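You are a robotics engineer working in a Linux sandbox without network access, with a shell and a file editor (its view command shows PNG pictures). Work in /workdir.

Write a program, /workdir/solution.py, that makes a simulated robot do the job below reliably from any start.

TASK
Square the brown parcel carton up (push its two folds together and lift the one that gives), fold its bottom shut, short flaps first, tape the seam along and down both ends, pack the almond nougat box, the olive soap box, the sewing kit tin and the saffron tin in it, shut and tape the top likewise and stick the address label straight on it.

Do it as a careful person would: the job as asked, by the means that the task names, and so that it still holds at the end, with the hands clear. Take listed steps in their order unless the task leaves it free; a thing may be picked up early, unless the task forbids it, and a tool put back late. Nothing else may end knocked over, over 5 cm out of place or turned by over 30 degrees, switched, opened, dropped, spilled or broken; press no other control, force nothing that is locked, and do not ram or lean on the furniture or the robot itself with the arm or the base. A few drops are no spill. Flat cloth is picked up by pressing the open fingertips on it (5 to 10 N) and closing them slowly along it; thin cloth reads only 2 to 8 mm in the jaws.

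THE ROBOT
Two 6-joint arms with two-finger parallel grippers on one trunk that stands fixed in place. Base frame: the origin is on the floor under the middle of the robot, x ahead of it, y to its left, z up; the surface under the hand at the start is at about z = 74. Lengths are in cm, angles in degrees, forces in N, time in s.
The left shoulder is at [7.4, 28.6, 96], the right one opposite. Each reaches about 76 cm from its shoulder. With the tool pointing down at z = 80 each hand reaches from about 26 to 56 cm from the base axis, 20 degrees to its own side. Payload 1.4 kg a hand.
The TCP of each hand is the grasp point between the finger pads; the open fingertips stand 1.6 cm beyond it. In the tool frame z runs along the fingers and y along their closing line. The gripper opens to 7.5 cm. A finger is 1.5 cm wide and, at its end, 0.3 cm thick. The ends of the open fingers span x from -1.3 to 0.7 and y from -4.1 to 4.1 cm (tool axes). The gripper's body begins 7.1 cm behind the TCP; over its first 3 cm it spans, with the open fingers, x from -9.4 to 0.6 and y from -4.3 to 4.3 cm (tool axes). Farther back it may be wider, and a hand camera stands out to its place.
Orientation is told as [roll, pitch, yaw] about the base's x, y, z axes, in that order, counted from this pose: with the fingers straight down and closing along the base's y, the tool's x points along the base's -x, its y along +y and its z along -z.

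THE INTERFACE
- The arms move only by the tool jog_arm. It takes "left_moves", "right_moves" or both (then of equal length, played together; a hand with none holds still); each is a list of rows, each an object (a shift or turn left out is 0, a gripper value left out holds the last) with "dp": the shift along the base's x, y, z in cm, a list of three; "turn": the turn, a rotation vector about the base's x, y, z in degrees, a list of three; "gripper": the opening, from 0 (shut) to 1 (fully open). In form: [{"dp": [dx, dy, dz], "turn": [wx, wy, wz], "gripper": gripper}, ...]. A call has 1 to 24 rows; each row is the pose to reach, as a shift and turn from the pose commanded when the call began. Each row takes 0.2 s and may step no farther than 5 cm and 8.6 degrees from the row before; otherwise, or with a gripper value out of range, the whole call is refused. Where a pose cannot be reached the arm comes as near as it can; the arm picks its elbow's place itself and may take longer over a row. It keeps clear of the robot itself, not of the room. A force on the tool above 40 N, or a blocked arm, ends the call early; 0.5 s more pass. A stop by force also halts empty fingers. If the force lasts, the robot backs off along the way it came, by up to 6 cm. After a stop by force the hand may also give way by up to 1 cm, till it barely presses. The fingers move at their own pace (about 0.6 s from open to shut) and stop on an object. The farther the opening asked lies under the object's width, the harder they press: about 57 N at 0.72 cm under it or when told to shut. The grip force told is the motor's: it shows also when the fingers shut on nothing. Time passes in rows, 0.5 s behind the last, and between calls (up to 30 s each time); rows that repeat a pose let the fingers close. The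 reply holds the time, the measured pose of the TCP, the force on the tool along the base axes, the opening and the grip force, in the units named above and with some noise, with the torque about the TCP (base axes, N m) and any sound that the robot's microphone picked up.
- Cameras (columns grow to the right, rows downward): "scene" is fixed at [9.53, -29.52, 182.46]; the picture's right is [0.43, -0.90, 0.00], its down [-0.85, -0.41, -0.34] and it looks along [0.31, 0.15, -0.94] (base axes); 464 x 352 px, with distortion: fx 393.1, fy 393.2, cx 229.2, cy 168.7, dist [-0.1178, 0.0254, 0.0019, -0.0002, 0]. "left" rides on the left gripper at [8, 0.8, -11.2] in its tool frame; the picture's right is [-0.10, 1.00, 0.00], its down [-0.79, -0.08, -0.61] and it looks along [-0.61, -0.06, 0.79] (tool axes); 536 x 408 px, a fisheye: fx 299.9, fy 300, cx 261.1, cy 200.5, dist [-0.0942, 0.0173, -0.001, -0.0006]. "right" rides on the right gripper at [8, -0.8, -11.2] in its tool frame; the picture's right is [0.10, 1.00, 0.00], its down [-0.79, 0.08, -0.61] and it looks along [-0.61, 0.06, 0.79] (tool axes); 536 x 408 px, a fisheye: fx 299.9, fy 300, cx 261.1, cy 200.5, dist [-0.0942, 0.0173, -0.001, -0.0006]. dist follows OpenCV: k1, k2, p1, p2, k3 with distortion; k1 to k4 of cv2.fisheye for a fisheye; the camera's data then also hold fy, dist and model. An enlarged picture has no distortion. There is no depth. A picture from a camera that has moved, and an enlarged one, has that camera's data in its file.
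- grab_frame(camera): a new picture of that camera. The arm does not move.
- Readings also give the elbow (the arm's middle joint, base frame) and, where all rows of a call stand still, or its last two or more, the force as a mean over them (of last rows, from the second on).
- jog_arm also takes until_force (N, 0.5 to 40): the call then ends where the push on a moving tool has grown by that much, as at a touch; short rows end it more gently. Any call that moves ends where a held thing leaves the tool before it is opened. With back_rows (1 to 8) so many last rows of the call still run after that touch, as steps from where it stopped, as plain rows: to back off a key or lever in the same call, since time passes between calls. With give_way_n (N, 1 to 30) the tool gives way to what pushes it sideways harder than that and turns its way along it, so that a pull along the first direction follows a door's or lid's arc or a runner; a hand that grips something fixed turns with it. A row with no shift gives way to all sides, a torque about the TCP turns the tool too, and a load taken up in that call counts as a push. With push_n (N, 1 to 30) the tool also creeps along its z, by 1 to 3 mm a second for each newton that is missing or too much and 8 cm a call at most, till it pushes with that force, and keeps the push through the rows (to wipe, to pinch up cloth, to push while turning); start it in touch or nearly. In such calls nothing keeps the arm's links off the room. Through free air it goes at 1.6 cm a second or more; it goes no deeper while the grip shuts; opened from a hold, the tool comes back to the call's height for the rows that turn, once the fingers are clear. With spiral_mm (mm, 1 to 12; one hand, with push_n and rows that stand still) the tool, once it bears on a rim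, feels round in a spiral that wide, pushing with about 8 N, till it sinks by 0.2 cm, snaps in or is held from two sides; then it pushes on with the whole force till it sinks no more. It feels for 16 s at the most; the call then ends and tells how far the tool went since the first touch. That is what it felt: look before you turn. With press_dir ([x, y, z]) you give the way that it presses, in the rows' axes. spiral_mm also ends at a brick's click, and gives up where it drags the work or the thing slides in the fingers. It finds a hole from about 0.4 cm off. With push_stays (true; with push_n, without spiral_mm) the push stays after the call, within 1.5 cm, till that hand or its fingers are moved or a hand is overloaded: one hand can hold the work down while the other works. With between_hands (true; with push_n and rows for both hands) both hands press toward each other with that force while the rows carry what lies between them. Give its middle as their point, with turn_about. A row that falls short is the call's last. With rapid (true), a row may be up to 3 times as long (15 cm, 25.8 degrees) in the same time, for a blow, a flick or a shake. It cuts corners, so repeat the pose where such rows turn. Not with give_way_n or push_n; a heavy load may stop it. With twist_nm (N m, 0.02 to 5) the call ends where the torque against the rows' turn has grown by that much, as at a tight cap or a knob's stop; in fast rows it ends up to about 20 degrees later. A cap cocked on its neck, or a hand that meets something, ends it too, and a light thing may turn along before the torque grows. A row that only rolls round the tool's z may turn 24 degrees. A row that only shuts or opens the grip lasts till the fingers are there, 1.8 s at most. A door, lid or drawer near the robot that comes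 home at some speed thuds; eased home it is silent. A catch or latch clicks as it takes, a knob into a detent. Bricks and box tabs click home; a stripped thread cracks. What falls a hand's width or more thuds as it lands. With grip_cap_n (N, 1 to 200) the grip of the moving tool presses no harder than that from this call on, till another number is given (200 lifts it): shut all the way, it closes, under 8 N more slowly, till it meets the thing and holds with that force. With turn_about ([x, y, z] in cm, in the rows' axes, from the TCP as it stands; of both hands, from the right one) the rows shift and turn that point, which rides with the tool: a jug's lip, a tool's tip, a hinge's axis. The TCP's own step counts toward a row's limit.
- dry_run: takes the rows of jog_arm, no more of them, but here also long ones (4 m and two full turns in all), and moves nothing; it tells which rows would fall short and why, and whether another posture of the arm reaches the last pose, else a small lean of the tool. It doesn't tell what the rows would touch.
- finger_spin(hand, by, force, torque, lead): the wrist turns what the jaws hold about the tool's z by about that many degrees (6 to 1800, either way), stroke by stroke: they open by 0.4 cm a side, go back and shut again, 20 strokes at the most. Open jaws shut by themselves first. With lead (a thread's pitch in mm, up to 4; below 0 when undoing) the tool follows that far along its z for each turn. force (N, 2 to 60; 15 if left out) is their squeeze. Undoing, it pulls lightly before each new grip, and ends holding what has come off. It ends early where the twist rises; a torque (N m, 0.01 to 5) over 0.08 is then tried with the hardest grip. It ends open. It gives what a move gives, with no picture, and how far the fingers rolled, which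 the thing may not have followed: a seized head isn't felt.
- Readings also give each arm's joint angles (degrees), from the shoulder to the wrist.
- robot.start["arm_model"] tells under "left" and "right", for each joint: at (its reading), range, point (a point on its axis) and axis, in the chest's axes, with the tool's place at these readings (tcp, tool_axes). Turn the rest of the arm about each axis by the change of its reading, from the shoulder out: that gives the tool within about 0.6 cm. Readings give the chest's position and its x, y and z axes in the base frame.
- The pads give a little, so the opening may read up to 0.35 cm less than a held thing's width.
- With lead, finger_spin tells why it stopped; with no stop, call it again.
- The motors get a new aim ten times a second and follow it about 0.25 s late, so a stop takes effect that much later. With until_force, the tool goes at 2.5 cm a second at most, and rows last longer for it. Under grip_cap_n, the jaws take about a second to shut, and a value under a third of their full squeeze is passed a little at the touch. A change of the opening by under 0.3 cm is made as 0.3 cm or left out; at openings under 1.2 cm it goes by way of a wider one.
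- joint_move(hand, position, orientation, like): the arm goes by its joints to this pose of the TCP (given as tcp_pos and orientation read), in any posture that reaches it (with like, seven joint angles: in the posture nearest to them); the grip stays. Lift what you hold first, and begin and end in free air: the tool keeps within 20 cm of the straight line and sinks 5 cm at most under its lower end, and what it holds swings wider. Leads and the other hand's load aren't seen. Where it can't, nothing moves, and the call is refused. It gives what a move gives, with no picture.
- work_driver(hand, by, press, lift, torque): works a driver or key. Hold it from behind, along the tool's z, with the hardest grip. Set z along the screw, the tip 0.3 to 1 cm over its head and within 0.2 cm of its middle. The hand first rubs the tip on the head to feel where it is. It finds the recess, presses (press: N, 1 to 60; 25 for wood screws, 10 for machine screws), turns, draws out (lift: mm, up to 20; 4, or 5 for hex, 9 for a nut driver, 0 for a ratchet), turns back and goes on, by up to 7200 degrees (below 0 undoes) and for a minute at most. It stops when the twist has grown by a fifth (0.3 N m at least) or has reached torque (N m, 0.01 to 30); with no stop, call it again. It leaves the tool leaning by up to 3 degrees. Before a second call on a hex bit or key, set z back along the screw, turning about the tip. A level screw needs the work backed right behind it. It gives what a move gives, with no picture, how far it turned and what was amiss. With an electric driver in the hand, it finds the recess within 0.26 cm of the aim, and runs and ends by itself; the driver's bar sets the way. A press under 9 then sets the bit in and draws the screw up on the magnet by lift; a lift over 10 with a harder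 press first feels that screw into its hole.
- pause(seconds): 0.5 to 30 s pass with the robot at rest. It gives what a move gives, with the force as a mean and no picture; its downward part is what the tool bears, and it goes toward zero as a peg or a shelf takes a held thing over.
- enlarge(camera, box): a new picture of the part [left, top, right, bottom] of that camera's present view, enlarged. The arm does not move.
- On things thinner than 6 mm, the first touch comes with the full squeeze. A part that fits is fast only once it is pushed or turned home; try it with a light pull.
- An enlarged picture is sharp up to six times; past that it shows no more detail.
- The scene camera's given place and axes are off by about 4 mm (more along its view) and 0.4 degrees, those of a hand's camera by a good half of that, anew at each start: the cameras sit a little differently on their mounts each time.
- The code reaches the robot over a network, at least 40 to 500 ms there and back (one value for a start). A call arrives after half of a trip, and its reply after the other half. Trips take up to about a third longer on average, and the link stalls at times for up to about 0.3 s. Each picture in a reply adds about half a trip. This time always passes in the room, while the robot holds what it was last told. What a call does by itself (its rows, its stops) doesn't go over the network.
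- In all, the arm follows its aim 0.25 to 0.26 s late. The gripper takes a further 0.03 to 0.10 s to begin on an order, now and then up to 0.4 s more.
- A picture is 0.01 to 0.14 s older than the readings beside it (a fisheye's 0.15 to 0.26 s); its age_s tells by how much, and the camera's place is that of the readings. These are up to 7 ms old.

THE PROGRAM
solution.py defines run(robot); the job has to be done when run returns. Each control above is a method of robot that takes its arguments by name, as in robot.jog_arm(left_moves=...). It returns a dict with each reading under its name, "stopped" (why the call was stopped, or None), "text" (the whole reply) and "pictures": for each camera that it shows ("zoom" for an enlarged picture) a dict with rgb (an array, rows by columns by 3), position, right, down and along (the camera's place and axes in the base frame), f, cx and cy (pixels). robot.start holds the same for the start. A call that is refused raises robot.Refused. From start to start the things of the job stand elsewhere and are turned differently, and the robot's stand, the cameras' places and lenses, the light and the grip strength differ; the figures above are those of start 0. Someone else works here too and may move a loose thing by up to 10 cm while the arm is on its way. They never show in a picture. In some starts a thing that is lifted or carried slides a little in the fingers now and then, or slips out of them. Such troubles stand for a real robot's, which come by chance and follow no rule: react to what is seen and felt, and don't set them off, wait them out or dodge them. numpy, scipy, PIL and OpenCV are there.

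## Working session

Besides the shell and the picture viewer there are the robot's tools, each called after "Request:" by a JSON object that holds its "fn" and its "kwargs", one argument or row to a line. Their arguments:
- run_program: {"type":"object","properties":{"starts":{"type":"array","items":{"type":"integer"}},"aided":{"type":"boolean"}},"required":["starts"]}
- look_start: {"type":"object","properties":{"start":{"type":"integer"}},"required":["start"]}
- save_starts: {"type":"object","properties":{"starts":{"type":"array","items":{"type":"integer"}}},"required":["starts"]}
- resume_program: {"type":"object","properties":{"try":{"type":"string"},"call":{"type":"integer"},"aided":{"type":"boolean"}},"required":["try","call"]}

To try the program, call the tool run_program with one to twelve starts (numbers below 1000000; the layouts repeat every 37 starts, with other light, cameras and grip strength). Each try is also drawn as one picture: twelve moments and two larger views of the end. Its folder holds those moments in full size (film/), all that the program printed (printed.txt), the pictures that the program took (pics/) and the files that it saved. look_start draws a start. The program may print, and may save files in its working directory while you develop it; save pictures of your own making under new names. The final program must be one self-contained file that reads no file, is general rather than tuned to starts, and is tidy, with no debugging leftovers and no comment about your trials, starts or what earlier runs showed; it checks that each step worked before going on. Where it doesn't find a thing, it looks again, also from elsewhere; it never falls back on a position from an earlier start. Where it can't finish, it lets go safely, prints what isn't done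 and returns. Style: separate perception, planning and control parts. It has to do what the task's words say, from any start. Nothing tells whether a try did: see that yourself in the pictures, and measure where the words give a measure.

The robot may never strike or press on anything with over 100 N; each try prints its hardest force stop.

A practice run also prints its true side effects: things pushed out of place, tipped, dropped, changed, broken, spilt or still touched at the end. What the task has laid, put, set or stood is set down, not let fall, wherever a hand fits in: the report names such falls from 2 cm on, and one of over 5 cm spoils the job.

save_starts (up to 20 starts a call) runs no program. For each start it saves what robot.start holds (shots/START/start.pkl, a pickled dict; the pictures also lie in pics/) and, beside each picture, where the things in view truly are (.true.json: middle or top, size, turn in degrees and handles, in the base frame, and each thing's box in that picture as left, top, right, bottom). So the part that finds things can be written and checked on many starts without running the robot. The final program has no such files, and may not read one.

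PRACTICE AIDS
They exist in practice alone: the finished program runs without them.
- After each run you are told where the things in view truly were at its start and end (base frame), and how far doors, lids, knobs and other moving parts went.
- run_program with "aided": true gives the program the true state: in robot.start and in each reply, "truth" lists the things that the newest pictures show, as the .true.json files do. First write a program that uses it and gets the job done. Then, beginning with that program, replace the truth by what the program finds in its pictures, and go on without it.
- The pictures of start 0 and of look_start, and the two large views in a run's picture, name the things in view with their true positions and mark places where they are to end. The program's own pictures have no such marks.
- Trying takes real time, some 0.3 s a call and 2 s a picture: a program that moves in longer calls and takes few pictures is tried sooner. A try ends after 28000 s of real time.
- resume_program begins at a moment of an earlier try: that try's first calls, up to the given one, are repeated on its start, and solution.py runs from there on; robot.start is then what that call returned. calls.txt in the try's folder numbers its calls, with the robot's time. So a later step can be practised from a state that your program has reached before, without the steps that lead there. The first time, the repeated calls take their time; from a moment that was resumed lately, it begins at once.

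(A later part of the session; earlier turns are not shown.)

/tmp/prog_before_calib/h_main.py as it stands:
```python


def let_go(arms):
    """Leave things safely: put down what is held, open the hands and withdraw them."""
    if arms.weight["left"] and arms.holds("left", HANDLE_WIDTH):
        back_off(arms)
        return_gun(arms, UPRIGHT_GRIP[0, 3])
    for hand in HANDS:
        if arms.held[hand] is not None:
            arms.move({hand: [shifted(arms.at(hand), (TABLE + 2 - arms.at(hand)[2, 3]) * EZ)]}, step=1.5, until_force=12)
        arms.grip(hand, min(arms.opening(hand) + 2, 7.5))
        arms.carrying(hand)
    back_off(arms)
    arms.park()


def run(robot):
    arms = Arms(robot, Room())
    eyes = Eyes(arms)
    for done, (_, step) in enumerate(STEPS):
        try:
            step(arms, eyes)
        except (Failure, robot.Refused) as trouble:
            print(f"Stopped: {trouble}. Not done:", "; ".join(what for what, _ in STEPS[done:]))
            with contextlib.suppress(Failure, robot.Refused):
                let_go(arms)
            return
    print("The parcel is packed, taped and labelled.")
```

```bash
cd /workdir; ls -la prog/bounds | head; cat prog/d_strokes.py | sed -n 1,260p
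```

```text
total 140
drwxr-xr-x 2 agent agent 4096 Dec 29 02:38 .
drwxr-xr-x 3 agent agent 4096 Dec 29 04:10 ..
-rw-r--r-- 1 agent agent  180 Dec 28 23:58 b0.pkl
-rw-r--r-- 1 agent agent  180 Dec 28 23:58 b1.pkl
-rw-r--r-- 1 agent agent  180 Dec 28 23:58 b11.pkl
-rw-r--r-- 1 agent agent  180 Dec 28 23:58 b12.pkl
-rw-r--r-- 1 agent agent  180 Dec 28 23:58 b13.pkl
-rw-r--r-- 1 agent agent  180 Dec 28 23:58 b14.pkl
-rw-r--r-- 1 agent agent  180 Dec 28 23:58 b16.pkl


def around(room, carton, without=(), balls=None):
    """Obstacles with the carton at another place or folded otherwise."""
    return Obstacles(room.blocks(("carton", *without)) + carton.blocks(without), balls)


def tool_options(yaw=0.0, lean=10.0, side=0.0):
    """Tool orientations as (cost, rotation); the nearer to the one named, the cheaper."""
    return [(abs(dy) / 120 + abs(dl) / 80 + abs(ds) / 80, down(yaw + dy, lean + dl, side + ds))
            for dy in (0, -15, 15, -30, 30, -50, 50, -75, 75) for dl in (0, -15, 15, 30, 45)
            for ds in (0, -10, 10, -25, 25, -45, 45) if abs(side + ds) <= 65 and lean + dl <= 80]


CAMERA_PLACE = vec(8, 0, -11.2)


def viewing(target, distance, bearing, pitch, pan=0.0):
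    """TCP pose whose camera sees the target, past the fingertips, from this distance, bearing and pitch."""
    along = heading(bearing) * cosd(pitch) - EZ * sind(pitch)
    R = down(bearing + pan, 72 - pitch)
    return pose(np.asarray(target, float) - distance * along - R @ CAMERA_PLACE, R)


def plan_viewing(room, hand, target, distance, pitch=65, bearing=None):
    """A pose for looking at the target that the arm can take, from as near this pitch and bearing as may be."""
    obstacles = Obstacles(room.blocks())
    bearing = yaw_of(target - ARM_FOOT[hand]) if bearing is None else bearing
    options = [(abs(turn) / 60 + abs(steeper) / 30 + abs(pan) / 50, (bearing + turn, pitch + steeper, pan))
               for turn in (0, -15, 15, -30, 30, -45, 45) for steeper in (0, -10, 10, -20, -30) for pan in (0, -20, 20, -40, 40)]
    return viewing(target, distance, *best_of(Body(hand, 7.5), options, lambda view: [(viewing(target, distance, *view), obstacles)], 2.5)[0])


def plan_inspection(room, hand, balls, count=7):
    """Poses in postures as unlike as may be, in the order of a short tour, from which a hand's camera sees the flat carton."""
    target, body = room.poses["flat"][:3, 3], Body(hand)
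    obstacles = Obstacles(room.blocks() + [span((20, -90, 60), (120, 90, TABLE + 4))], balls)
    postures = []
    for turn, pitch, distance, roll in itertools.product(range(-90, 91, 15), (42, 55, 70, 84), (27, 34, 43), range(-120, 121, 20)):
        T = viewing(target, distance, yaw_of(target - ARM_FOOT[hand]) + turn, pitch)
        q, spare = joints_for(hand, turn_about(target, target - apply(T, CAMERA_PLACE), roll) @ T)
        if spare > 5 and -40 < q[0] < 95 and abs(q[4] - 90) < 70 and body.room(q, obstacles) > 5:
            postures.append(q)
    if len(postures) < count:
        raise Failure("the flat carton lies out of the arms' reach")
    places, chosen, tour = np.multiply(postures, (2, 2, 2, 1, 1, 0.7)), [0], [joints_for(hand, rest_pose(hand))[0]]
    while len(chosen) < count:
        chosen.append(np.argmax(cdist(places, places[chosen]).min(axis=1)))
    while chosen:
        chosen.sort(key=lambda k: np.abs(postures[k] - tour[-1]).max())
        tour.append(postures[chosen.pop(0)])
    return [arm_frames(hand, q)[-1] for q in tour[1:]]


# --------------------------------------------------------------------------------------
# Squaring the flat carton up
# --------------------------------------------------------------------------------------

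def opened(left, angle):
    """The right fold of a carton that lies with its left fold here and is opened by this angle."""
    return left + vec(0, -24 - 17 * cosd(angle), 17 * sind(angle) + 0.5)


def reaching(hand, point, yaw=0.0, side=0.0, least=6.0):
    """Fingers as nearly down as the arm allows with its fingertips at this point."""
    leans = least + np.arange(0, 54, 2.0)
    spares = [min(reach(hand, tip_at(point, down(yaw, lean, side))), 9.0) for lean in leans]
    return down(yaw, leans[np.argmax(spares)], side)


def squeezing(left, right, force, yaw=0.0, leans=(0, 0), down_forces=(2, 0)):
    """Commands that push the folds at these points together."""
    way, commands = unit(right - left), {}
    for hand, fold, lean, bearing in zip(HANDS, (left, right), leans, down_forces):
        point = fold + 0.4 * MIRROR[hand] * way
        T = tip_at(point, reaching(hand, point, yaw, MIRROR[hand] * lean))
        commands[hand] = pressing(hand, T, -MIRROR[hand] * force * way - bearing * EZ, point)
    return commands


def beside_folds(flat, offset, z):
    """Poses with the fingertips just outside the flat carton's folds, off their middles by offset."""
    left = apply(flat, (offset, FLAT / 2 + 1.3, z))
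    return squeezing(left, left - (FLAT + 2.6) * flat[:3, 1], 0, yaw_of(flat[:3, 0]), down_forces=(0, 0))


def plan_fold_hold(room, flat):
    """How far off the middle of the folds the fingers find most room."""
    obstacles = Obstacles(room.blocks(("table", "flat")))
    return max((0, -1.5, 1.5, -3, 3), key=lambda offset: -abs(offset) / 6 + min(1.0, *(
        margin(Body(hand), [(T, obstacles)]) for hand, T in beside_folds(flat, offset, 0).items())))


def unfolding(left, angle, force):
    """Commands that follow the carton as it opens; the right hand ends by pressing its corner over."""
    right = opened(left, angle)
    way = unit(right - left)
    behind = left + 0.4 * EY + np.interp(angle, (35, 50), (0, 1.3)) * EZ
    R = reaching("right", right, 0, np.interp(angle, (28, 50, 100, 150), (-8, 3, -35, -35)), 8 + min(angle, 100) / 10)
    return {"left": pressing("left", tip_at(behind, reaching("left", behind, 0, -np.interp(angle, (40, 100), (29, 48)))),
                             force * way - np.interp(angle, (30, 40), (1.5, 0)) * EZ, behind),
            "right": pressing("right", pose(right - R @ vec(-0.3, 0.6, 0), R),
                              -force * way - np.interp(angle, (80, 100), (0, 3)) * EZ, right)}


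def squaring_places(room):
    """Where the left fold lies while the carton is popped open, and while it is pressed over."""
    obstacles = Obstacles(room.blocks(("table", "flat")))

    def rating(x, y, outline):
        section = np.vstack([np.linspace(a, b, 6) for a, b in zip(outline, outline[1:])])
        balls = np.array([(x + dx, y + dy, TABLE + z, 0) for dy, z in section for dx in np.linspace(-13.5, 13.5, 7)])
        return min(obstacles.gap(balls), 2.5) - max(room.near_edge + 6 - x, 0)

    xs, ys = np.arange(34.0, 50), np.arange(-12.0, 24)
    over, popping = [(12, 12), (0, 0), (-24, 0), (-34, 12)], [(9, 5), (4, 0), (0, 0), (-24, 0), (-42, 6)]
    x, end = max(itertools.product(xs, ys), key=lambda p: rating(*p, over) - abs(p[0] - 43) / 8 - abs(p[1] - 12) / 15)
    start = max(ys[ys < end + 9], key=lambda y: rating(x, y, popping) - abs(y - 18) / 15)
    return vec(x, start, TABLE), vec(x, end, TABLE)


# --------------------------------------------------------------------------------------
# Moving the carton
# --------------------------------------------------------------------------------------

def glide(carton, place, count):
    """The carton on its way to another place, always just on the table."""
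    return [carton.moved(between) for between in np.linspace(carton.place, place, count)]


def flap_hold(carton, slant, along, flip, tip=0.0, off=0.0):
    """TCP pose at the far upper flap; the hand may slant along the flap and tip outward from it."""
    R = rot(EY, tip) @ tool_axes(-cosd(slant) * EZ - sind(slant) * EY, flip * EX)
    return carton.flap_frame("far", 0) @ pose((0, along, FLAP - 2.3 - max(tip, 0) / 30 + off), R)


def plan_carry(room, cartons):
    """The hand that holds the far flap, and its poses before, at and after these placings of the carton."""
    obstacles = [around(room, carton) for carton in cartons]
    tilts = [carton.place[3] for carton in cartons]

    def poses(grip, first, last):
        tips = [max(first + tilts[0] - tilt, 0) + last * max(tilt / 30 - 2, 0) for tilt in tilts]
        return ([flap_hold(cartons[0], *grip, tips[0], 6.5)] + [flap_hold(c, *grip, tip) for c, tip in zip(cartons, tips)]
                + [flap_hold(cartons[-1], *grip, last, 6.0)])

    options = [(abs(slant) / 150 + abs(along) / 12 + first / 150 - last / 40, ((slant, along, flip), first, last))
               for slant in range(-60, 61, 10) for along in (0, 3, -3) for flip in (1, -1)
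               for first in ((12, 24, 36) if tilts[0] < 45 else (0,)) for last in (0, -12)]
    choice, _ = best_of(Body("right", 6.0), options,
                        lambda choice: list(zip(poses(*choice), [obstacles[0], *obstacles, obstacles[-1]])), 1.4)
    return poses(*choice)


def end_hold(hand, R, middle, yaw, force, out=0.0):
    """Command that sets the shut fingertips on an end wall. The hand turns half as far as the carton."""
    inward = MIRROR[hand] * heading(yaw + 90)
    point = middle - inward * (LONG / 2 + 0.1 + out)
    return pressing(hand, touching(point, rot(EZ, yaw / 2) @ R, inward), force * inward + 0.04 * force * EZ, point)


def plan_end_holds(room, stations):
    """A function for both hands' commands that hold the carton by its ends at these (middle, carton) stations."""
    obstacles = [around(room, carton) for _, carton in stations]
    axes = {hand: best_of(Body(hand, tips=False), tool_options(0, 10, MIRROR[hand] * 55), lambda R: [
        (end_hold(hand, R, middle, carton.yaw, 0, out), each)
        for (middle, carton), each in zip(stations, obstacles) for out in (0, 3)], 1.2)[0] for hand in HANDS}
    return lambda *station: {hand: end_hold(hand, axes[hand], *station) for hand in HANDS}


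def outline(carton):
    """Balls along the edges of the carton's walls and flaps."""
    return np.vstack([placed(T, np.array([(0, a * half[1], b * half[2], 0) for a in np.linspace(-1, 1, 7) for b in (-1, 1)]))
                      for T, half in carton.blocks()])


def free_place(room, carton, room_wanted):
    """The place near this carton's that leaves it this much room on the table."""
    obstacles, balls = Obstacles(room.blocks(("table", "carton"))), outline(carton)

    def rating(shift):
        overhang = max(room.near_edge + 9 - carton.place[0] - shift[0], 0)
        return min(obstacles.gap(balls + vec(*shift, 0, 0)), room_wanted) - overhang - np.hypot(*shift) / 5

    return carton.place + vec(*max(itertools.product(range(-6, 7), repeat=2), key=rating), 0, 0)


# --------------------------------------------------------------------------------------
# Folding flaps
# --------------------------------------------------------------------------------------

def crease_force(side, angle, rest=-5.0):
    """The force near a flap's tip that bends it to this angle, if left alone it stands at rest."""
    torque = np.interp(angle, (12, 90), (2.1, 2.45)) * (LONG + SHORT - SIDES[side][1])
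    return torque * np.clip((angle - rest) / (17 if rest < 10 else 28), 0, 1) / np.interp(angle, (50, 100), (7.2, 6.3))


def pointing(carton, side, turn, skew, lean):
    """Tool orientation at a flap: turned about the fingers, skewed along the crease and leaning inward."""
    inward = -carton.outward(side)
    return rot(np.cross(inward, EZ), lean) @ rot(inward, skew) @ down(yaw_of(inward) + turn)


def creasing(carton, hand, side, style, angle, force=0.0, low=False):
    """Command to press on a flap at this angle, near its tip or low. The style is an early and a late pointing."""
    early, late = np.reshape(style, (2, 3))
    turn, skew, lean = early + np.interp(angle, (15, 85), (0, 1)) * (late - early)
    lean -= np.interp(angle, (90, 150), (0, max(lean - 12, 0)))
    frame = carton.flap_frame(side, angle)
    point = apply(frame, (CARD / 2, 0, 4.0 if low else np.interp(angle, (50, 100), (7.2, 6.3))))
    T = touching(point, pointing(carton, side, turn, skew, lean), -frame[:3, 0])
    return pressing(hand, T, -force * frame[:3, 0] + 0.3 * (0 < angle < 80) * frame[:3, 2], point)


def plan_creasing(room, sides, first, last):
    """A style for each hand with which the two fold their flaps from one angle to the other."""
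    carton = room.carton
    stations = [(first, False), (max(first, 5), first < 10), (15, False)] + [(a, False) for a in np.linspace(50, last, 4)]
    blocks = [room.blocks(sides.values() if angle > 0 else ()) for angle, _ in stations]

    def cost(hand, style):
        flank = apply(inv(carton.flap_frame(sides[hand], 5)) @ creasing(carton, hand, sides[hand], 2 * style, 5, 0, True),
                      finger_balls(0, False)[:, :3])
        rubs = np.maximum(0.3 - flank[flank[:, 2] < FLAP + 1, 0], 0).max(initial=0)
        return abs(style[0]) / 200 + abs(style[1]) / 90 + (45 - style[2]) / 120 + 2 * rubs

    styles = list(itertools.product(range(-100, 101, 20), (0, -12, 12, -25, 25, -40, 40), (45, 35, 22)))
    options, plans = {hand: [(cost(hand, style), style) for style in styles] for hand in HANDS}, []
    for order in (HANDS, HANDS[::-1]):
        beyond = -2.5 * SIDES[sides[order[0]]][0]
        parting = placed(carton.T, np.array([(*beyond + along * np.cross(beyond, EZ) + (TOP + up) * EZ, 0)
                                             for along in range(-3, 4) for up in range(6, 21, 2)]))
        chosen, least, balls = {}, 99.0, [parting] * len(stations)
        for hand in order:
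            def poses(style, share):
                return [creasing(carton, hand, sides[hand], style, angle, share * crease_force(sides[hand], angle), low)
                        for angle, low in stations]

            def stroke(style, part):
                return list(zip(poses(style, 0.25), obstacles))[part] + list(zip(poses(style, 1), fellows))[part]

            body, obstacles = Body(hand, tips=False), [Obstacles(each) for each in blocks]
            fellows = [Obstacles(room.things["table"], each) for each in balls]
            early = best_of(body, options[hand], lambda style: stroke(2 * style, slice(3)))[0]
            lates = [(abs(turn) / 250 + abs(turn - early[0]) / 300 + abs(skew) / 90 + abs(35 - lean) / 150, early + (turn, skew, lean))
                     for turn in range(early[0] - 60, early[0] + 61, 20) for skew in (0, -12, 12, -25, 25) for lean in (45, 35, 15, 0)]
            chosen[hand], spare = best_of(body, lates, lambda style: stroke(style, slice(3, None)))
            least, balls = min(least, spare + (hand == order[0])), [body.at(T) for T in poses(chosen[hand], 1)]
        plans.append((least, chosen))
    return max(plans, key=lambda plan: plan[0])[1]


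def twisting(carton, hand, side, grip, angle, torque=0.0, off=0.0):
    """Command to pinch a flap and turn it in. The grip is (slant, along, lever, flip)."""
    slant, along, lever, flip = grip
    frame = carton.flap_frame(side, angle)
    out, on, up = frame[:3, :3].T
    T = pose(apply(frame, (0, along, lever)), tool_axes(sind(slant) * on - cosd(slant) * up, flip * out)) @ pose((0, 0, -off))
    return exerting(hand, T, [(torque * out, frame[:3, 3]), (-torque * out, frame[:3, 3] + up), (-torque / 20 * EZ, frame[:3, 3])])
```

```bash
cd /workdir; cat runs/138_start41/log.txt; cat /tmp/pops.py; ls /tmp/*.py
```

```text
== 0 look the table over [1] t0
  [1] bounds edge 16.0 leaflet [65.1, -34.1]
  [3] find flat [32.2, -16.6] -16 err [0.1, -1.4, 0.0] 0
  [4] flat flat [32.1, -16.6] -16 err [0.0, -1.5, 0.0] 0
  [54] flat flat [32.2, -16.6] -15 err [0.1, -1.4, 0.0] 1
  [55] calibrate [[0.7, 0.1, -0.2, 3.8, 1.9, -1.4], [-0.1, 0.0, -0.3, -1.2, -0.8, -1.3]] flat err [-0.1, -0.2, 0.0] 0 scene [-0.6, 0.4, 1.1] [(1302, 0.11)] cpu 13
  [57] find gun [40.1, 14.8] -2 err [0.1, -0.1, 0.0] 0
  [57] bounds edge 16.0 leaflet [70.5, -29.6]
  [58] find label [50.4, 31.6] 20 err [0.0, -0.1, 0.0] 0
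  [59] find nougat [46.5, -53.1] -69 err [-0.2, -0.3, 0.0] -1
  [59] find soap [34.7, -49.2] 1 err [-0.3, -0.4, 0.0] 0
  [59] find kit [24.7, -43.1] -17 err [-0.2, -0.4, 0.0] -1
  [59] find tin [53.5, -36.2] -27 err [-0.2, -0.4, 0.0] -2
  [59] goods clutter 2
== 1 square the carton up [59] t110
  [61] flat_stays True
  STOP 69 square_up/pop stopped in row 3 (left hand): the arm was blocked (hand on something outside); the commanded pose is now the m
  [71] flat flat [42.5, -21.3] -0 err [0.5, 0.9, 0.0] 1
  [74] flat_stays True
  STOP 87 square_up stopped in row 1 (right hand): the arm was blocked (hand on something outside); the commanded pose is now the 
  [88] flat flat [42.2, -20.9] -0 err [0.4, 0.8, 0.0] 1
  [91] flat_stays True
  STOP 94 square_up/pop stopped in row 6 (right hand): the force on the tool passed its limit at 40 N (the readings are from after the
  [97] flat flat [41.0, -24.5] -1 err [0.4, 0.9, 0.0] 2
  [100] flat_stays True
  STOP 109 square_up/pop stopped in row 3 (left hand): the arm was blocked (hand on something outside); the commanded pose is now the m
  [111] flat flat [42.5, -21.8] -0 err [0.5, 0.5, 0.0] 1
FAILED 111 Failure('the flat carton does not give') square_up:2063 < run:2827
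exec(open('/tmp/lib.py').read())
for run in sorted(glob.glob('/workdir/runs/1[23][0-9]_start*')):
    try: TR=pickle.load(open(run+'/trace.pkl','rb'))
    except Exception: continue
    P=[e for e in TR if e['phase'].endswith('pop')]
    if not P: continue
    tries=[[P[0]]]
    for a,b in zip(P,P[1:]):
        if b['n']>a['n']+1: tries.append([])
        tries[-1].append(b)
    tip=lambda e,h: apply(e['at'][h],(-.3,0,1.6))
    s=''
    for t in tries:
        e=t[-1]; f=t[min(3,len(t)-1)]
        s+=f" | n{len(t)} L {tip(f,'left')[0]:.0f},{tip(f,'left')[1]:.0f} spans "+' '.join(f"{np.linalg.norm(tip(x,'left')-tip(x,'right')):.1f}" for x in t[3:])+f" lz {tip(e,'left')[2]:.1f}"
    print(run.split('/')[-1],s[:230])
/tmp/a.py
/tmp/c.py
/tmp/cal.py
/tmp/cal10.py
/tmp/cal11.py
/tmp/cal2.py
/tmp/cal3.py
/tmp/cal4.py
/tmp/cal5.py
/tmp/cal6.py
/tmp/cal7.py
/tmp/cal8.py
/tmp/cal9.py
/tmp/cheat.py
/tmp/cr.py
/tmp/e.py
/tmp/e1.py
/tmp/fake.py
/tmp/g.py
/tmp/g0.py
/tmp/g1.py
/tmp/gen.py
/tmp/gr.py
/tmp/h.py
/tmp/k.py
/tmp/l.py
/tmp/lay.py
/tmp/lib.py
/tmp/lib2.py
/tmp/lib3.py
/tmp/m.py
/tmp/o.py
/tmp/pl.py
/tmp/pl2.py
/tmp/pops.py
/tmp/pr.py
/tmp/q.py
/tmp/r.py
/tmp/r1.py
/tmp/r2.py
/tmp/s.py
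/tmp/s1.py
/tmp/s2.py
/tmp/s3.py
/tmp/spot.py
/tmp/sr.py
/tmp/t.py
/tmp/t1.py
/tmp/t10.py
/tmp/t11.py
/tmp/t12.py
/tmp/t13.py
/tmp/t14.py
/tmp/t15.py
/tmp/t16.py
/tmp/t17.py
/tmp/t18.py
/tmp/t19.py
/tmp/t2.py
/tmp/t20.py
/tmp/t21.py
/tmp/t3.py
/tmp/t4.py
/tmp/t5.py
/tmp/t6.py
/tmp/t7.py
/tmp/t8.py
/tmp/t9.py
/tmp/w.py
/tmp/ws.py
```

```bash
cd /workdir; export OMP_NUM_THREADS=1 OPENBLAS_NUM_THREADS=1; python3 /tmp/pops.py | tail -30; cat tools/tr.py; python3 tools/tr.py 138_start41 62 90; ls runs/138_start41 runs/138_start41/film
```

```text
132_start9  | n7 L 45,4 spans 40.8 40.4 40.1 38.7 lz 74.7
133_start2  | n7 L 43,20 spans 40.3 40.1 39.9 38.6 lz 74.2
133_start22  | n6 L 40,6 spans 40.4 39.9 38.7 lz 75.0
133_start31  | n8 L 44,1 spans 39.9 39.8 39.8 39.4 38.6 lz 74.5
133_start33  | n6 L 42,14 spans 40.8 40.5 39.3 lz 74.2
133_start35  | n7 L 45,18 spans 40.4 40.1 39.9 38.6 lz 74.6
133_start36  | n6 L 43,-1 spans 40.7 40.3 39.1 lz 74.3
133_start41  | n8 L 45,-2 spans 39.2 38.9 38.8 38.8 39.6 lz 75.3 | n3 L 41,-3 spans  lz 74.5 | n3 L 41,-0 spans  lz 74.5 | n3 L 41,1 spans  lz 74.6
133_start44  | n6 L 44,11 spans 40.1 39.7 38.5 lz 74.8
133_start47  | n6 L 45,16 spans 40.0 39.6 38.4 lz 74.6
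133_start53  | n8 L 43,16 spans 40.4 40.2 40.0 39.9 38.8 lz 74.6
133_start54  | n8 L 44,4 spans 40.1 39.7 39.3 39.2 38.1 lz 75.4
133_start9  | n7 L 45,4 spans 40.8 40.5 40.1 38.8 lz 74.7
134_start35  | n6 L 45,18 spans 40.4 40.1 39.0 lz 74.6
134_start41  | n7 L 46,-4 spans 39.1 38.8 38.7 37.5 lz 75.7
134_start44  | n6 L 44,11 spans 40.1 39.7 38.6 lz 74.8
134_start54  | n9 L 44,4 spans 40.1 39.7 39.4 39.3 39.1 38.1 lz 75.6
136_start35  | n7 L 45,18 spans 40.7 40.4 40.2 39.2 lz 74.5
136_start39  | n7 L 43,20 spans 40.9 40.6 40.1 39.0 lz 74.4
136_start41  | n2 L 26,27 spans  lz 103.6 | n2 L 26,28 spans  lz 104.4 | n2 L 26,27 spans  lz 104.6 | n2 L 26,27 spans  lz 104.6
136_start44  | n8 L 44,12 spans 40.6 40.3 40.1 39.5 38.7 lz 74.9
136_start47  | n7 L 44,16 spans 40.7 40.4 40.1 39.0 lz 74.3
136_start54  | n8 L 43,4 spans 40.6 40.3 40.0 39.9 38.6 lz 75.2
136_start59  | n7 L 41,5 spans 40.7 40.4 40.1 38.9 lz 74.8
138_start35  | n7 L 45,18 spans 40.7 40.4 40.2 39.1 lz 74.4
138_start41  | n7 L 46,-1 spans 40.7 40.4 40.3 42.0 lz 74.2 | n11 L 42,-1 spans 40.1 40.2 40.4 40.7 40.5 40.6 40.4 40.3 lz 74.7 | n3 L 43,-5 spans  lz 74.8 | n8 L 42,-3 spans 40.4 40.5 40.4 40.5 42.4 lz 74.2
138_start47  | n7 L 44,16 spans 40.7 40.4 40.2 38.7 lz 74.4
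138_start52  | n9 L 41,5 spans 40.8 40.4 40.3 39.8 39.5 38.9 lz 74.7
138_start54  | n7 L 43,4 spans 40.5 40.2 39.9 38.7 lz 74.7
138_start59  | n7 L 42,5 spans 40.6 40.2 40.0 38.8 lz 74.7
exec(open('/tmp/lib.py').read())
# tr.py run first last [hands] [c]
run=sorted(glob.glob(f'/workdir/runs/{sys.argv[1]}'+('' if 'start' in sys.argv[1] else '*')))[-1]; TR=pickle.load(open(run+'/trace.pkl','rb'))
hs=[h for h in HANDS if h[0] in (sys.argv[4] if len(sys.argv)>4 else 'lr')]
for e in TR:
    if int(sys.argv[2])<=e['n']<=int(sys.argv[3]):
        C=np.eye(4)
        if len(sys.argv)>5: C=shifted(inv(Carton(*e['room']['carton']).T),-5.05*EZ)
        s=f"[{e['n']}] t{e['t']:.0f} {e['phase'].split('/')[-1][:10]}"
        for h in hs:
            T,A=C@e['at'][h],C@e['aim'][h]; f=lambda v:','.join(f'{x:.1f}' for x in v); g=lambda v:','.join(f'{x:.0f}' for x in v)
            s+=f" | {h[0]} tip {f(apply(T,(-.3,0,1.6)))} cmd {f(apply(A,(-.3,0,1.6)))} z({f(T[:3,2])}) F {g(C[:3,:3]@e['F'][h])} o{e['opening'][h]}"
        print(s)
[62] t129 travel | l tip 40.9,5.4,81.0 cmd 40.9,5.3,81.0 z(0.1,-0.0,-1.0) F -2,2,1 o0.0 | r tip 28.7,-37.7,81.0 cmd 28.8,-37.6,81.0 z(0.1,-0.0,-1.0) F 0,-0,1 o0.0
[63] t131 pop | l tip 41.1,5.2,74.0 cmd 40.9,5.3,73.3 z(0.1,-0.0,-1.0) F 0,1,4 o0.0 | r tip 28.9,-37.7,73.8 cmd 28.8,-37.6,73.3 z(0.1,-0.0,-1.0) F -1,1,9 o0.0
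[64] t133 pop | l tip 40.6,3.7,74.1 cmd 39.6,-1.3,74.5 z(0.1,-0.0,-1.0) F -3,13,0 o0.0 | r tip 28.9,-35.9,73.9 cmd 29.7,-32.6,74.3 z(0.1,0.1,-1.0) F -3,-8,1 o0.0
[65] t135 pop | l tip 45.6,2.2,74.1 cmd 44.6,-3.1,74.5 z(0.1,-0.0,-1.0) F -0,10,1 o0.0 | r tip 34.2,-37.2,76.6 cmd 34.9,-33.8,77.8 z(0.2,0.2,-1.0) F -2,-7,-0 o0.0
[66] t139 pop | l tip 46.0,-1.3,74.3 cmd 45.0,-6.1,76.5 z(0.1,-0.5,-0.9) F 1,9,-2 o0.0 | r tip 44.6,-41.5,81.0 cmd 43.8,-37.8,81.2 z(0.1,0.3,-1.0) F -2,-6,1 o0.0
[67] t140 pop | l tip 45.7,-1.9,74.4 cmd 45.0,-8.7,78.8 z(0.1,-0.5,-0.9) F 3,12,0 o0.0 | r tip 44.6,-41.8,81.2 cmd 43.0,-34.9,81.5 z(0.1,0.2,-1.0) F 1,-14,2 o0.0
[68] t141 pop | l tip 45.7,-2.1,74.5 cmd 44.7,-10.7,80.7 z(0.1,-0.5,-0.9) F 2,16,-0 o0.0 | r tip 44.6,-41.8,81.1 cmd 42.6,-32.7,80.7 z(0.1,-0.0,-1.0) F 1,-17,3 o0.0
[69] t143 pop | l tip 45.7,-1.4,74.2 cmd 45.7,-1.4,74.2 z(0.1,-0.5,-0.8) F 0,2,0 o0.0 | r tip 45.2,-42.8,81.2 cmd 45.2,-42.8,81.2 z(0.1,-0.2,-1.0) F -1,0,0 o0.0
[70] t144 square_up | l tip 45.5,-1.8,79.0 cmd 45.7,-1.4,79.2 z(0.1,-0.5,-0.8) F 0,-0,-1 o0.0 | r tip 44.6,-41.9,85.6 cmd 45.2,-42.8,86.2 z(0.1,-0.2,-1.0) F -1,-1,-1 o0.0
[72] t146 travel | l tip 42.5,0.3,81.4 cmd 42.5,1.0,81.0 z(0.1,-0.0,-1.0) F -2,3,-0 o0.0 | r tip 42.2,-42.9,81.1 cmd 42.4,-43.6,81.0 z(0.1,0.0,-1.0) F 0,0,1 o0.0
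[73] t148 true_up | l tip 42.5,0.9,81.0 cmd 42.5,1.0,81.0 z(0.1,-0.0,-1.0) F 2,-2,1 o0.0 | r tip 42.5,-43.6,80.9 cmd 42.4,-43.6,81.0 z(0.1,0.0,-1.0) F -2,-1,0 o0.0
[75] t149 travel | l tip 42.5,0.9,81.0 cmd 42.5,1.0,81.0 z(0.1,-0.0,-1.0) F 2,0,1 o0.0 | r tip 42.5,-43.5,80.9 cmd 42.4,-43.6,81.0 z(0.1,0.0,-1.0) F -0,-1,1 o0.0
[76] t151 pop | l tip 42.6,0.8,74.0 cmd 42.5,1.0,73.3 z(0.1,-0.0,-1.0) F 1,-1,4 o0.0 | r tip 42.8,-43.6,73.9 cmd 42.4,-43.6,73.3 z(0.1,-0.0,-1.0) F -2,0,6 o0.0
[77] t153 pop | l tip 42.5,-1.0,74.1 cmd 43.2,-6.6,75.2 z(0.1,-0.0,-1.0) F -2,10,2 o0.0 | r tip 42.7,-42.6,73.9 cmd 40.8,-37.1,73.6 z(0.1,0.1,-1.0) F -1,-10,2 o0.0
[78] t154 pop | l tip 42.4,-0.8,74.2 cmd 43.2,-6.7,75.4 z(0.1,-0.0,-1.0) F 2,8,2 o0.0 | r tip 42.3,-41.4,76.7 cmd 41.1,-37.1,77.7 z(0.1,0.3,-0.9) F -2,-6,-0 o0.0
[79] t158 pop | l tip 42.5,-1.1,74.2 cmd 42.3,-6.0,76.7 z(0.1,-0.5,-0.9) F 1,9,2 o0.0 | r tip 41.4,-40.6,80.5 cmd 40.7,-38.1,81.5 z(0.1,0.4,-0.9) F -0,-5,1 o0.0
[80] t159 pop | l tip 42.6,-1.8,74.3 cmd 42.4,-8.6,79.0 z(0.1,-0.5,-0.9) F -3,14,2 o0.0 | r tip 41.5,-41.4,80.8 cmd 39.9,-35.2,81.6 z(0.1,0.2,-1.0) F -2,-15,3 o0.0
[81] t160 pop | l tip 42.6,-1.9,74.4 cmd 42.2,-10.5,80.9 z(0.1,-0.5,-0.9) F 2,16,2 o0.0 | r tip 41.7,-41.8,80.9 cmd 39.4,-33.1,80.8 z(0.1,0.0,-1.0) F -2,-21,4 o0.0
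[82] t161 pop | l tip 42.6,-2.0,74.5 cmd 41.8,-11.3,82.3 z(0.1,-0.5,-0.8) F 2,20,-0 o0.0 | r tip 41.9,-42.1,80.9 cmd 39.4,-31.8,80.0 z(0.1,-0.1,-1.0) F 1,-24,5 o0.0
[83] t162 pop | l tip 42.6,-2.1,74.6 cmd 41.2,-11.5,83.3 z(0.1,-0.6,-0.8) F 6,22,1 o0.0 | r tip 42.1,-42.1,81.0 cmd 39.2,-30.5,79.6 z(0.1,-0.2,-1.0) F -2,-27,6 o0.0
[84] t164 pop | l tip 42.6,-2.0,74.6 cmd 40.5,-11.4,84.1 z(0.1,-0.7,-0.7) F 2,24,-1 o0.0 | r tip 42.4,-42.1,81.0 cmd 39.1,-29.2,79.2 z(0.1,-0.2,-1.0) F -1,-29,6 o0.0
[85] t165 pop | l tip 42.6,-1.9,74.7 cmd 39.8,-11.3,84.7 z(0.1,-0.7,-0.7) F 1,26,-2 o0.0 | r tip 42.4,-41.8,81.1 cmd 38.6,-27.7,79.3 z(0.1,-0.2,-1.0) F -2,-31,7 o0.0
[86] t166 pop | l tip 42.6,-2.0,74.7 cmd 39.2,-11.6,85.5 z(0.1,-0.7,-0.7) F 0,30,-1 o0.0 | r tip 42.5,-41.7,81.0 cmd 38.0,-26.3,79.5 z(0.1,-0.2,-1.0) F -0,-33,8 o0.0
[87] t167 square_up | l tip 42.6,-1.1,74.2 cmd 42.6,-1.1,74.2 z(0.1,-0.7,-0.7) F -1,1,-1 o0.0 | r tip 42.9,-42.4,81.5 cmd 42.9,-42.4,81.5 z(0.1,-0.3,-0.9) F 1,1,-0 o0.0
[89] t170 travel | l tip 42.4,0.7,81.7 cmd 42.2,1.4,81.0 z(0.1,-0.0,-1.0) F -2,1,0 o0.0 | r tip 41.8,-42.5,80.6 cmd 42.2,-43.2,81.0 z(0.1,0.1,-1.0) F -1,1,1 o0.0
[90] t171 true_up | l tip 42.3,1.3,81.2 cmd 42.2,1.4,81.0 z(0.1,0.0,-1.0) F 1,-0,1 o0.0 | r tip 42.1,-43.3,80.9 cmd 42.2,-43.2,81.0 z(0.1,0.0,-1.0) F 1,-0,0 o0.0
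runs/138_start41:
calls.txt
film
film.png
log.txt
pics
printed.txt
snaps.pkl
solution.py
trace.pkl
views.pkl

runs/138_start41/film:
00_0s.png
01_12s.png
02_24s.png
03_43s.png
04_59s.png
05_80s.png
06_90s.png
07_120s.png
08_128s.png
09_151s.png
10_170s.png
11_200s.png
```

```bash
cd /workdir; cat prog/e_control.py; cat prog/h_main.py
```

```text
# ======================================================================================
# Control
# ======================================================================================

def other(hand):
    return HANDS[hand == "left"]


def together(commands):
    """A list of commands for both hands as a way for each."""
    return {hand: [command[hand] for command in commands] for hand in commands[0]}


class Arms:
    """Moves the two arms and keeps track of what they were last told."""

    def __init__(self, robot, room):
        self.robot, self.room = robot, room
        self.state = dict(robot.start)
        BIAS.update(dict.fromkeys(HANDS, UNBIASED))
        self.aim = {hand: self.at(hand) for hand in HANDS}
        self.held = dict.fromkeys(HANDS)
        self.weight = dict.fromkeys(HANDS)
        self.rests = {hand: rest_pose(hand) for hand in HANDS}
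        self.heard = []

    def reading(self, hand):
        R = Rotation.from_euler("xyz", self.state[hand + "_orientation"], degrees=True).as_matrix()
        return pose(self.state[hand + "_tcp_pos"], R @ TOOL_DOWN)

    def at(self, hand):
        return as_true(hand, self.reading(hand))

    def allow_for(self, biases):
        """From now on, reckon with these biases of the arms."""
        self.aim = {hand: as_true(hand, as_read(hand, self.aim[hand]), biases[hand]) for hand in HANDS}
        BIAS.update(biases)

    def fingertip(self, hand):
        return apply(self.at(hand), FINGER_END.mean(axis=0))

    def span(self):
        return np.linalg.norm(self.fingertip("left") - self.fingertip("right"))

    def opening(self, hand):
        return self.state[hand + "_opening"]

    def force(self, hand):
        return vec(*self.state[hand + "_ft_force"])

    def body(self, hand, opening=None, tips=True):
        return Body(hand, self.opening(hand) if opening is None else opening, self.held[hand], tips)

    def obstacles(self, hand=None, without=()):
        """The room and, if a hand is named, the other arm as it stands."""
        balls = None if hand is None else self.body(other(hand)).at(self.at(other(hand)))
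        return Obstacles(self.room.blocks(without), balls)

    def call(self, name, **arguments):
        reply = getattr(self.robot, name)(**arguments)
        self.state.update(reply)
        self.heard += [sound.strip() for sound in (reply.get("heard") or "").split(",") if sound.strip()]
        return reply

    def look(self, camera):
        return Camera(self.call("grab_frame", camera=camera)["pictures"][camera])

    def enlarge(self, camera, box):
        return Camera(self.call("enlarge", camera=camera, box=[int(b) for b in box])["pictures"]["zoom"])

    def wait(self, seconds):
        while seconds >= 0.5:
            self.call("pause", seconds=min(seconds, 30))
            seconds -= 30

    def bearing(self, hand, T, loads=()):
        """The command that holds the hand at T with what it carries, and with these further loads."""
        carried = [] if self.weight[hand] is None else [(self.weight[hand][0] * EZ, apply(T, self.weight[hand][1]))]
        return exerting(hand, T, carried + list(loads))

    def play(self, rows, grip=None, **options):
        """Send rows of poses, as many for each hand. Returns None, or why the arms stopped short."""
        for first in range(0, len(next(iter(rows.values()))), 24):
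            moves = {}
            for hand, poses in rows.items():
                A, *read = (as_read(hand, T) for T in (self.aim[hand], *poses[first:first + 24]))
                jaws = {"gripper": grip[hand] / 7.5} if grip and hand in grip else {}
                moves[hand + "_moves"] = [dict(dp=(T - A)[:3, 3].tolist(), turn=rotvec((T @ inv(A))[:3, :3]).tolist(), **jaws)
                                          for T in read]
            reply = self.call("jog_arm", **moves, **options)
            stop = reply["stopped"] or next((key for key in reply if "out of reach" in key), None)
            for hand, poses in rows.items():
                self.aim[hand] = self.bearing(hand, self.at(hand)) if stop else poses[first:first + 24][-1]
            if stop:
                return stop
        return None

    def move(self, ways, step=3.0, turn=6.0, hold=1, grip=None, **options):
        """Go through way points, a list for each hand, on straight lines and in step with each other."""
        rows = {hand: [] for hand in ways}
        last = {hand: self.aim[hand] for hand in ways}
        for k in range(max(len(way) for way in ways.values())):
            goal = {hand: within_reach(hand, way[min(k, len(way) - 1)]) for hand, way in ways.items()}
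            count = max(1, *(math.ceil(max(d / step, a / turn) - 1e-6) for d, a in
                             (apart(last[hand], goal[hand]) for hand in ways)))
            for hand in ways:
                rows[hand] += [blend(last[hand], goal[hand], (i + 1) / count) for i in range(count)]
            last = goal
        return self.play({hand: rows[hand] + [last[hand]] * hold for hand in ways}, grip, **options)

    def grip(self, hand, opening, force=200, hold=2):
        self.move({hand: [self.aim[hand]]}, hold=hold, grip={hand: opening}, grip_cap_n=force)

    def holds(self, hand, width):
        """Whether the jaws stand as they would on a thing this wide."""
        return max(width - 0.45, width / 2) < self.opening(hand) < width + 0.45

    def carrying(self, hand, balls=None, weight=None):
        """Note the shape and the weight (N, and where it acts) of what a hand has taken up, or that it is empty."""
        self.held[hand], self.weight[hand] = balls, weight

    def park(self, *hands):
        goals = {hand: self.rests[hand] for hand in hands or HANDS if apart(self.aim[hand], self.rests[hand])[0] > 2}
        if goals:
            self.travel(goals)

    def travel(self, goals, grip=None, without=()):
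        """Bring hands to these poses through free air, round whatever is in the way."""
        for attempt in range(3):
            stop = None
            for ways in self.schedule(goals, grip or {}, without):
                ways = {hand: [self.bearing(hand, arm_frames(hand, q)[-1]) for q in way] for hand, way in ways.items()}
                slow = any(self.weight[hand] for hand in ways)
                stop = stop or self.move(ways, step=3.5 if slow else 4.3, turn=5.0 if slow else 7.5, grip=grip)
            if stop is None or all(np.less(apart(self.bearing(hand, self.at(hand)), T), (3, 9)).all()
                                   or np.less(apart(self.at(hand), T), (3, 9)).all() for hand, T in goals.items()):
                return self.true_up(goals)
        raise Failure("an arm cannot get to where it is needed")

    def true_up(self, goals):
        """In free air: take up what the readings still differ from these poses."""
        gaps = {hand: apart(self.at(hand), T) for hand, T in goals.items()}
        astray = [hand for hand, (distance, angle) in gaps.items() if distance > 0.7 or angle > 2.5]
        for hand in astray:
            self.aim[hand] = self.bearing(hand, self.at(hand))
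        if astray:
            self.move({hand: [self.bearing(hand, goals[hand])] for hand in astray})

    def schedule(self, goals, grip, without):
        """Joint rows for the hands: together if they stay apart, else one after the other."""
        bodies = {hand: self.body(hand, max(self.opening(hand), grip.get(hand, 0))) for hand in HANDS}
        blocks, plans = self.room.blocks(without), []
        for order in itertools.permutations(goals):
            stands, ways, worst = {hand: self.at(hand) for hand in HANDS}, {}, 0.0
            for hand in order:
                obstacles = Obstacles(blocks, bodies[other(hand)].at(stands[other(hand)]))
                nodes, lack = route(bodies[hand], stands[hand], goals[hand], obstacles)
                ways[hand] = [q for qa, qb in zip(nodes, nodes[1:]) for q in joint_line(qa, qb, 6.5) + [qb]][:-1]
                stands[hand], worst = goals[hand], max(worst, lack)
            plans.append((worst, ways))
            if worst < 0.3:
                break
        ways = min(plans, key=lambda plan: plan[0])[1]
        if len(ways) == 2:
            count = max(len(way) for way in ways.values())
            even = {hand: [way[math.ceil((k + 1) * len(way) / count) - 1] for k in range(count)]
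                    for hand, way in ways.items()}
            if all(arms_gap(bodies["left"].at_joints(a), bodies["right"].at_joints(b)) > 2
                   for a, b in zip(even["left"], even["right"])):
                return [even]
        return [{hand: way} for hand, way in ways.items()]


def let_go(arms, eyes):
    """Leave things safely: put down what is held, open the hands and withdraw them."""
    if arms.weight["left"] and arms.holds("left", HANDLE_WIDTH):
        back_off(arms)
        return_gun(arms, eyes, UPRIGHT_GRIP)
    for hand in HANDS:
        if arms.held[hand] is not None:
            arms.move({hand: [shifted(arms.at(hand), (TABLE + 2 - arms.at(hand)[2, 3]) * EZ)]}, step=1.5, until_force=12)
        arms.grip(hand, min(arms.opening(hand) + 2, 7.5))
        arms.carrying(hand)
    back_off(arms)
    arms.park()


def run(robot):
    arms = Arms(robot, Room())
    eyes = Eyes(arms)
    for done, (_, step) in enumerate(STEPS):
        try:
            step(arms, eyes)
        except (Failure, robot.Refused) as trouble:
            print(f"Stopped: {trouble}. Not done:", "; ".join(what for what, _ in STEPS[done:]))
            with contextlib.suppress(Failure, robot.Refused):
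                let_go(arms, eyes)
            return
    print("The parcel is packed, taped and labelled.")
```

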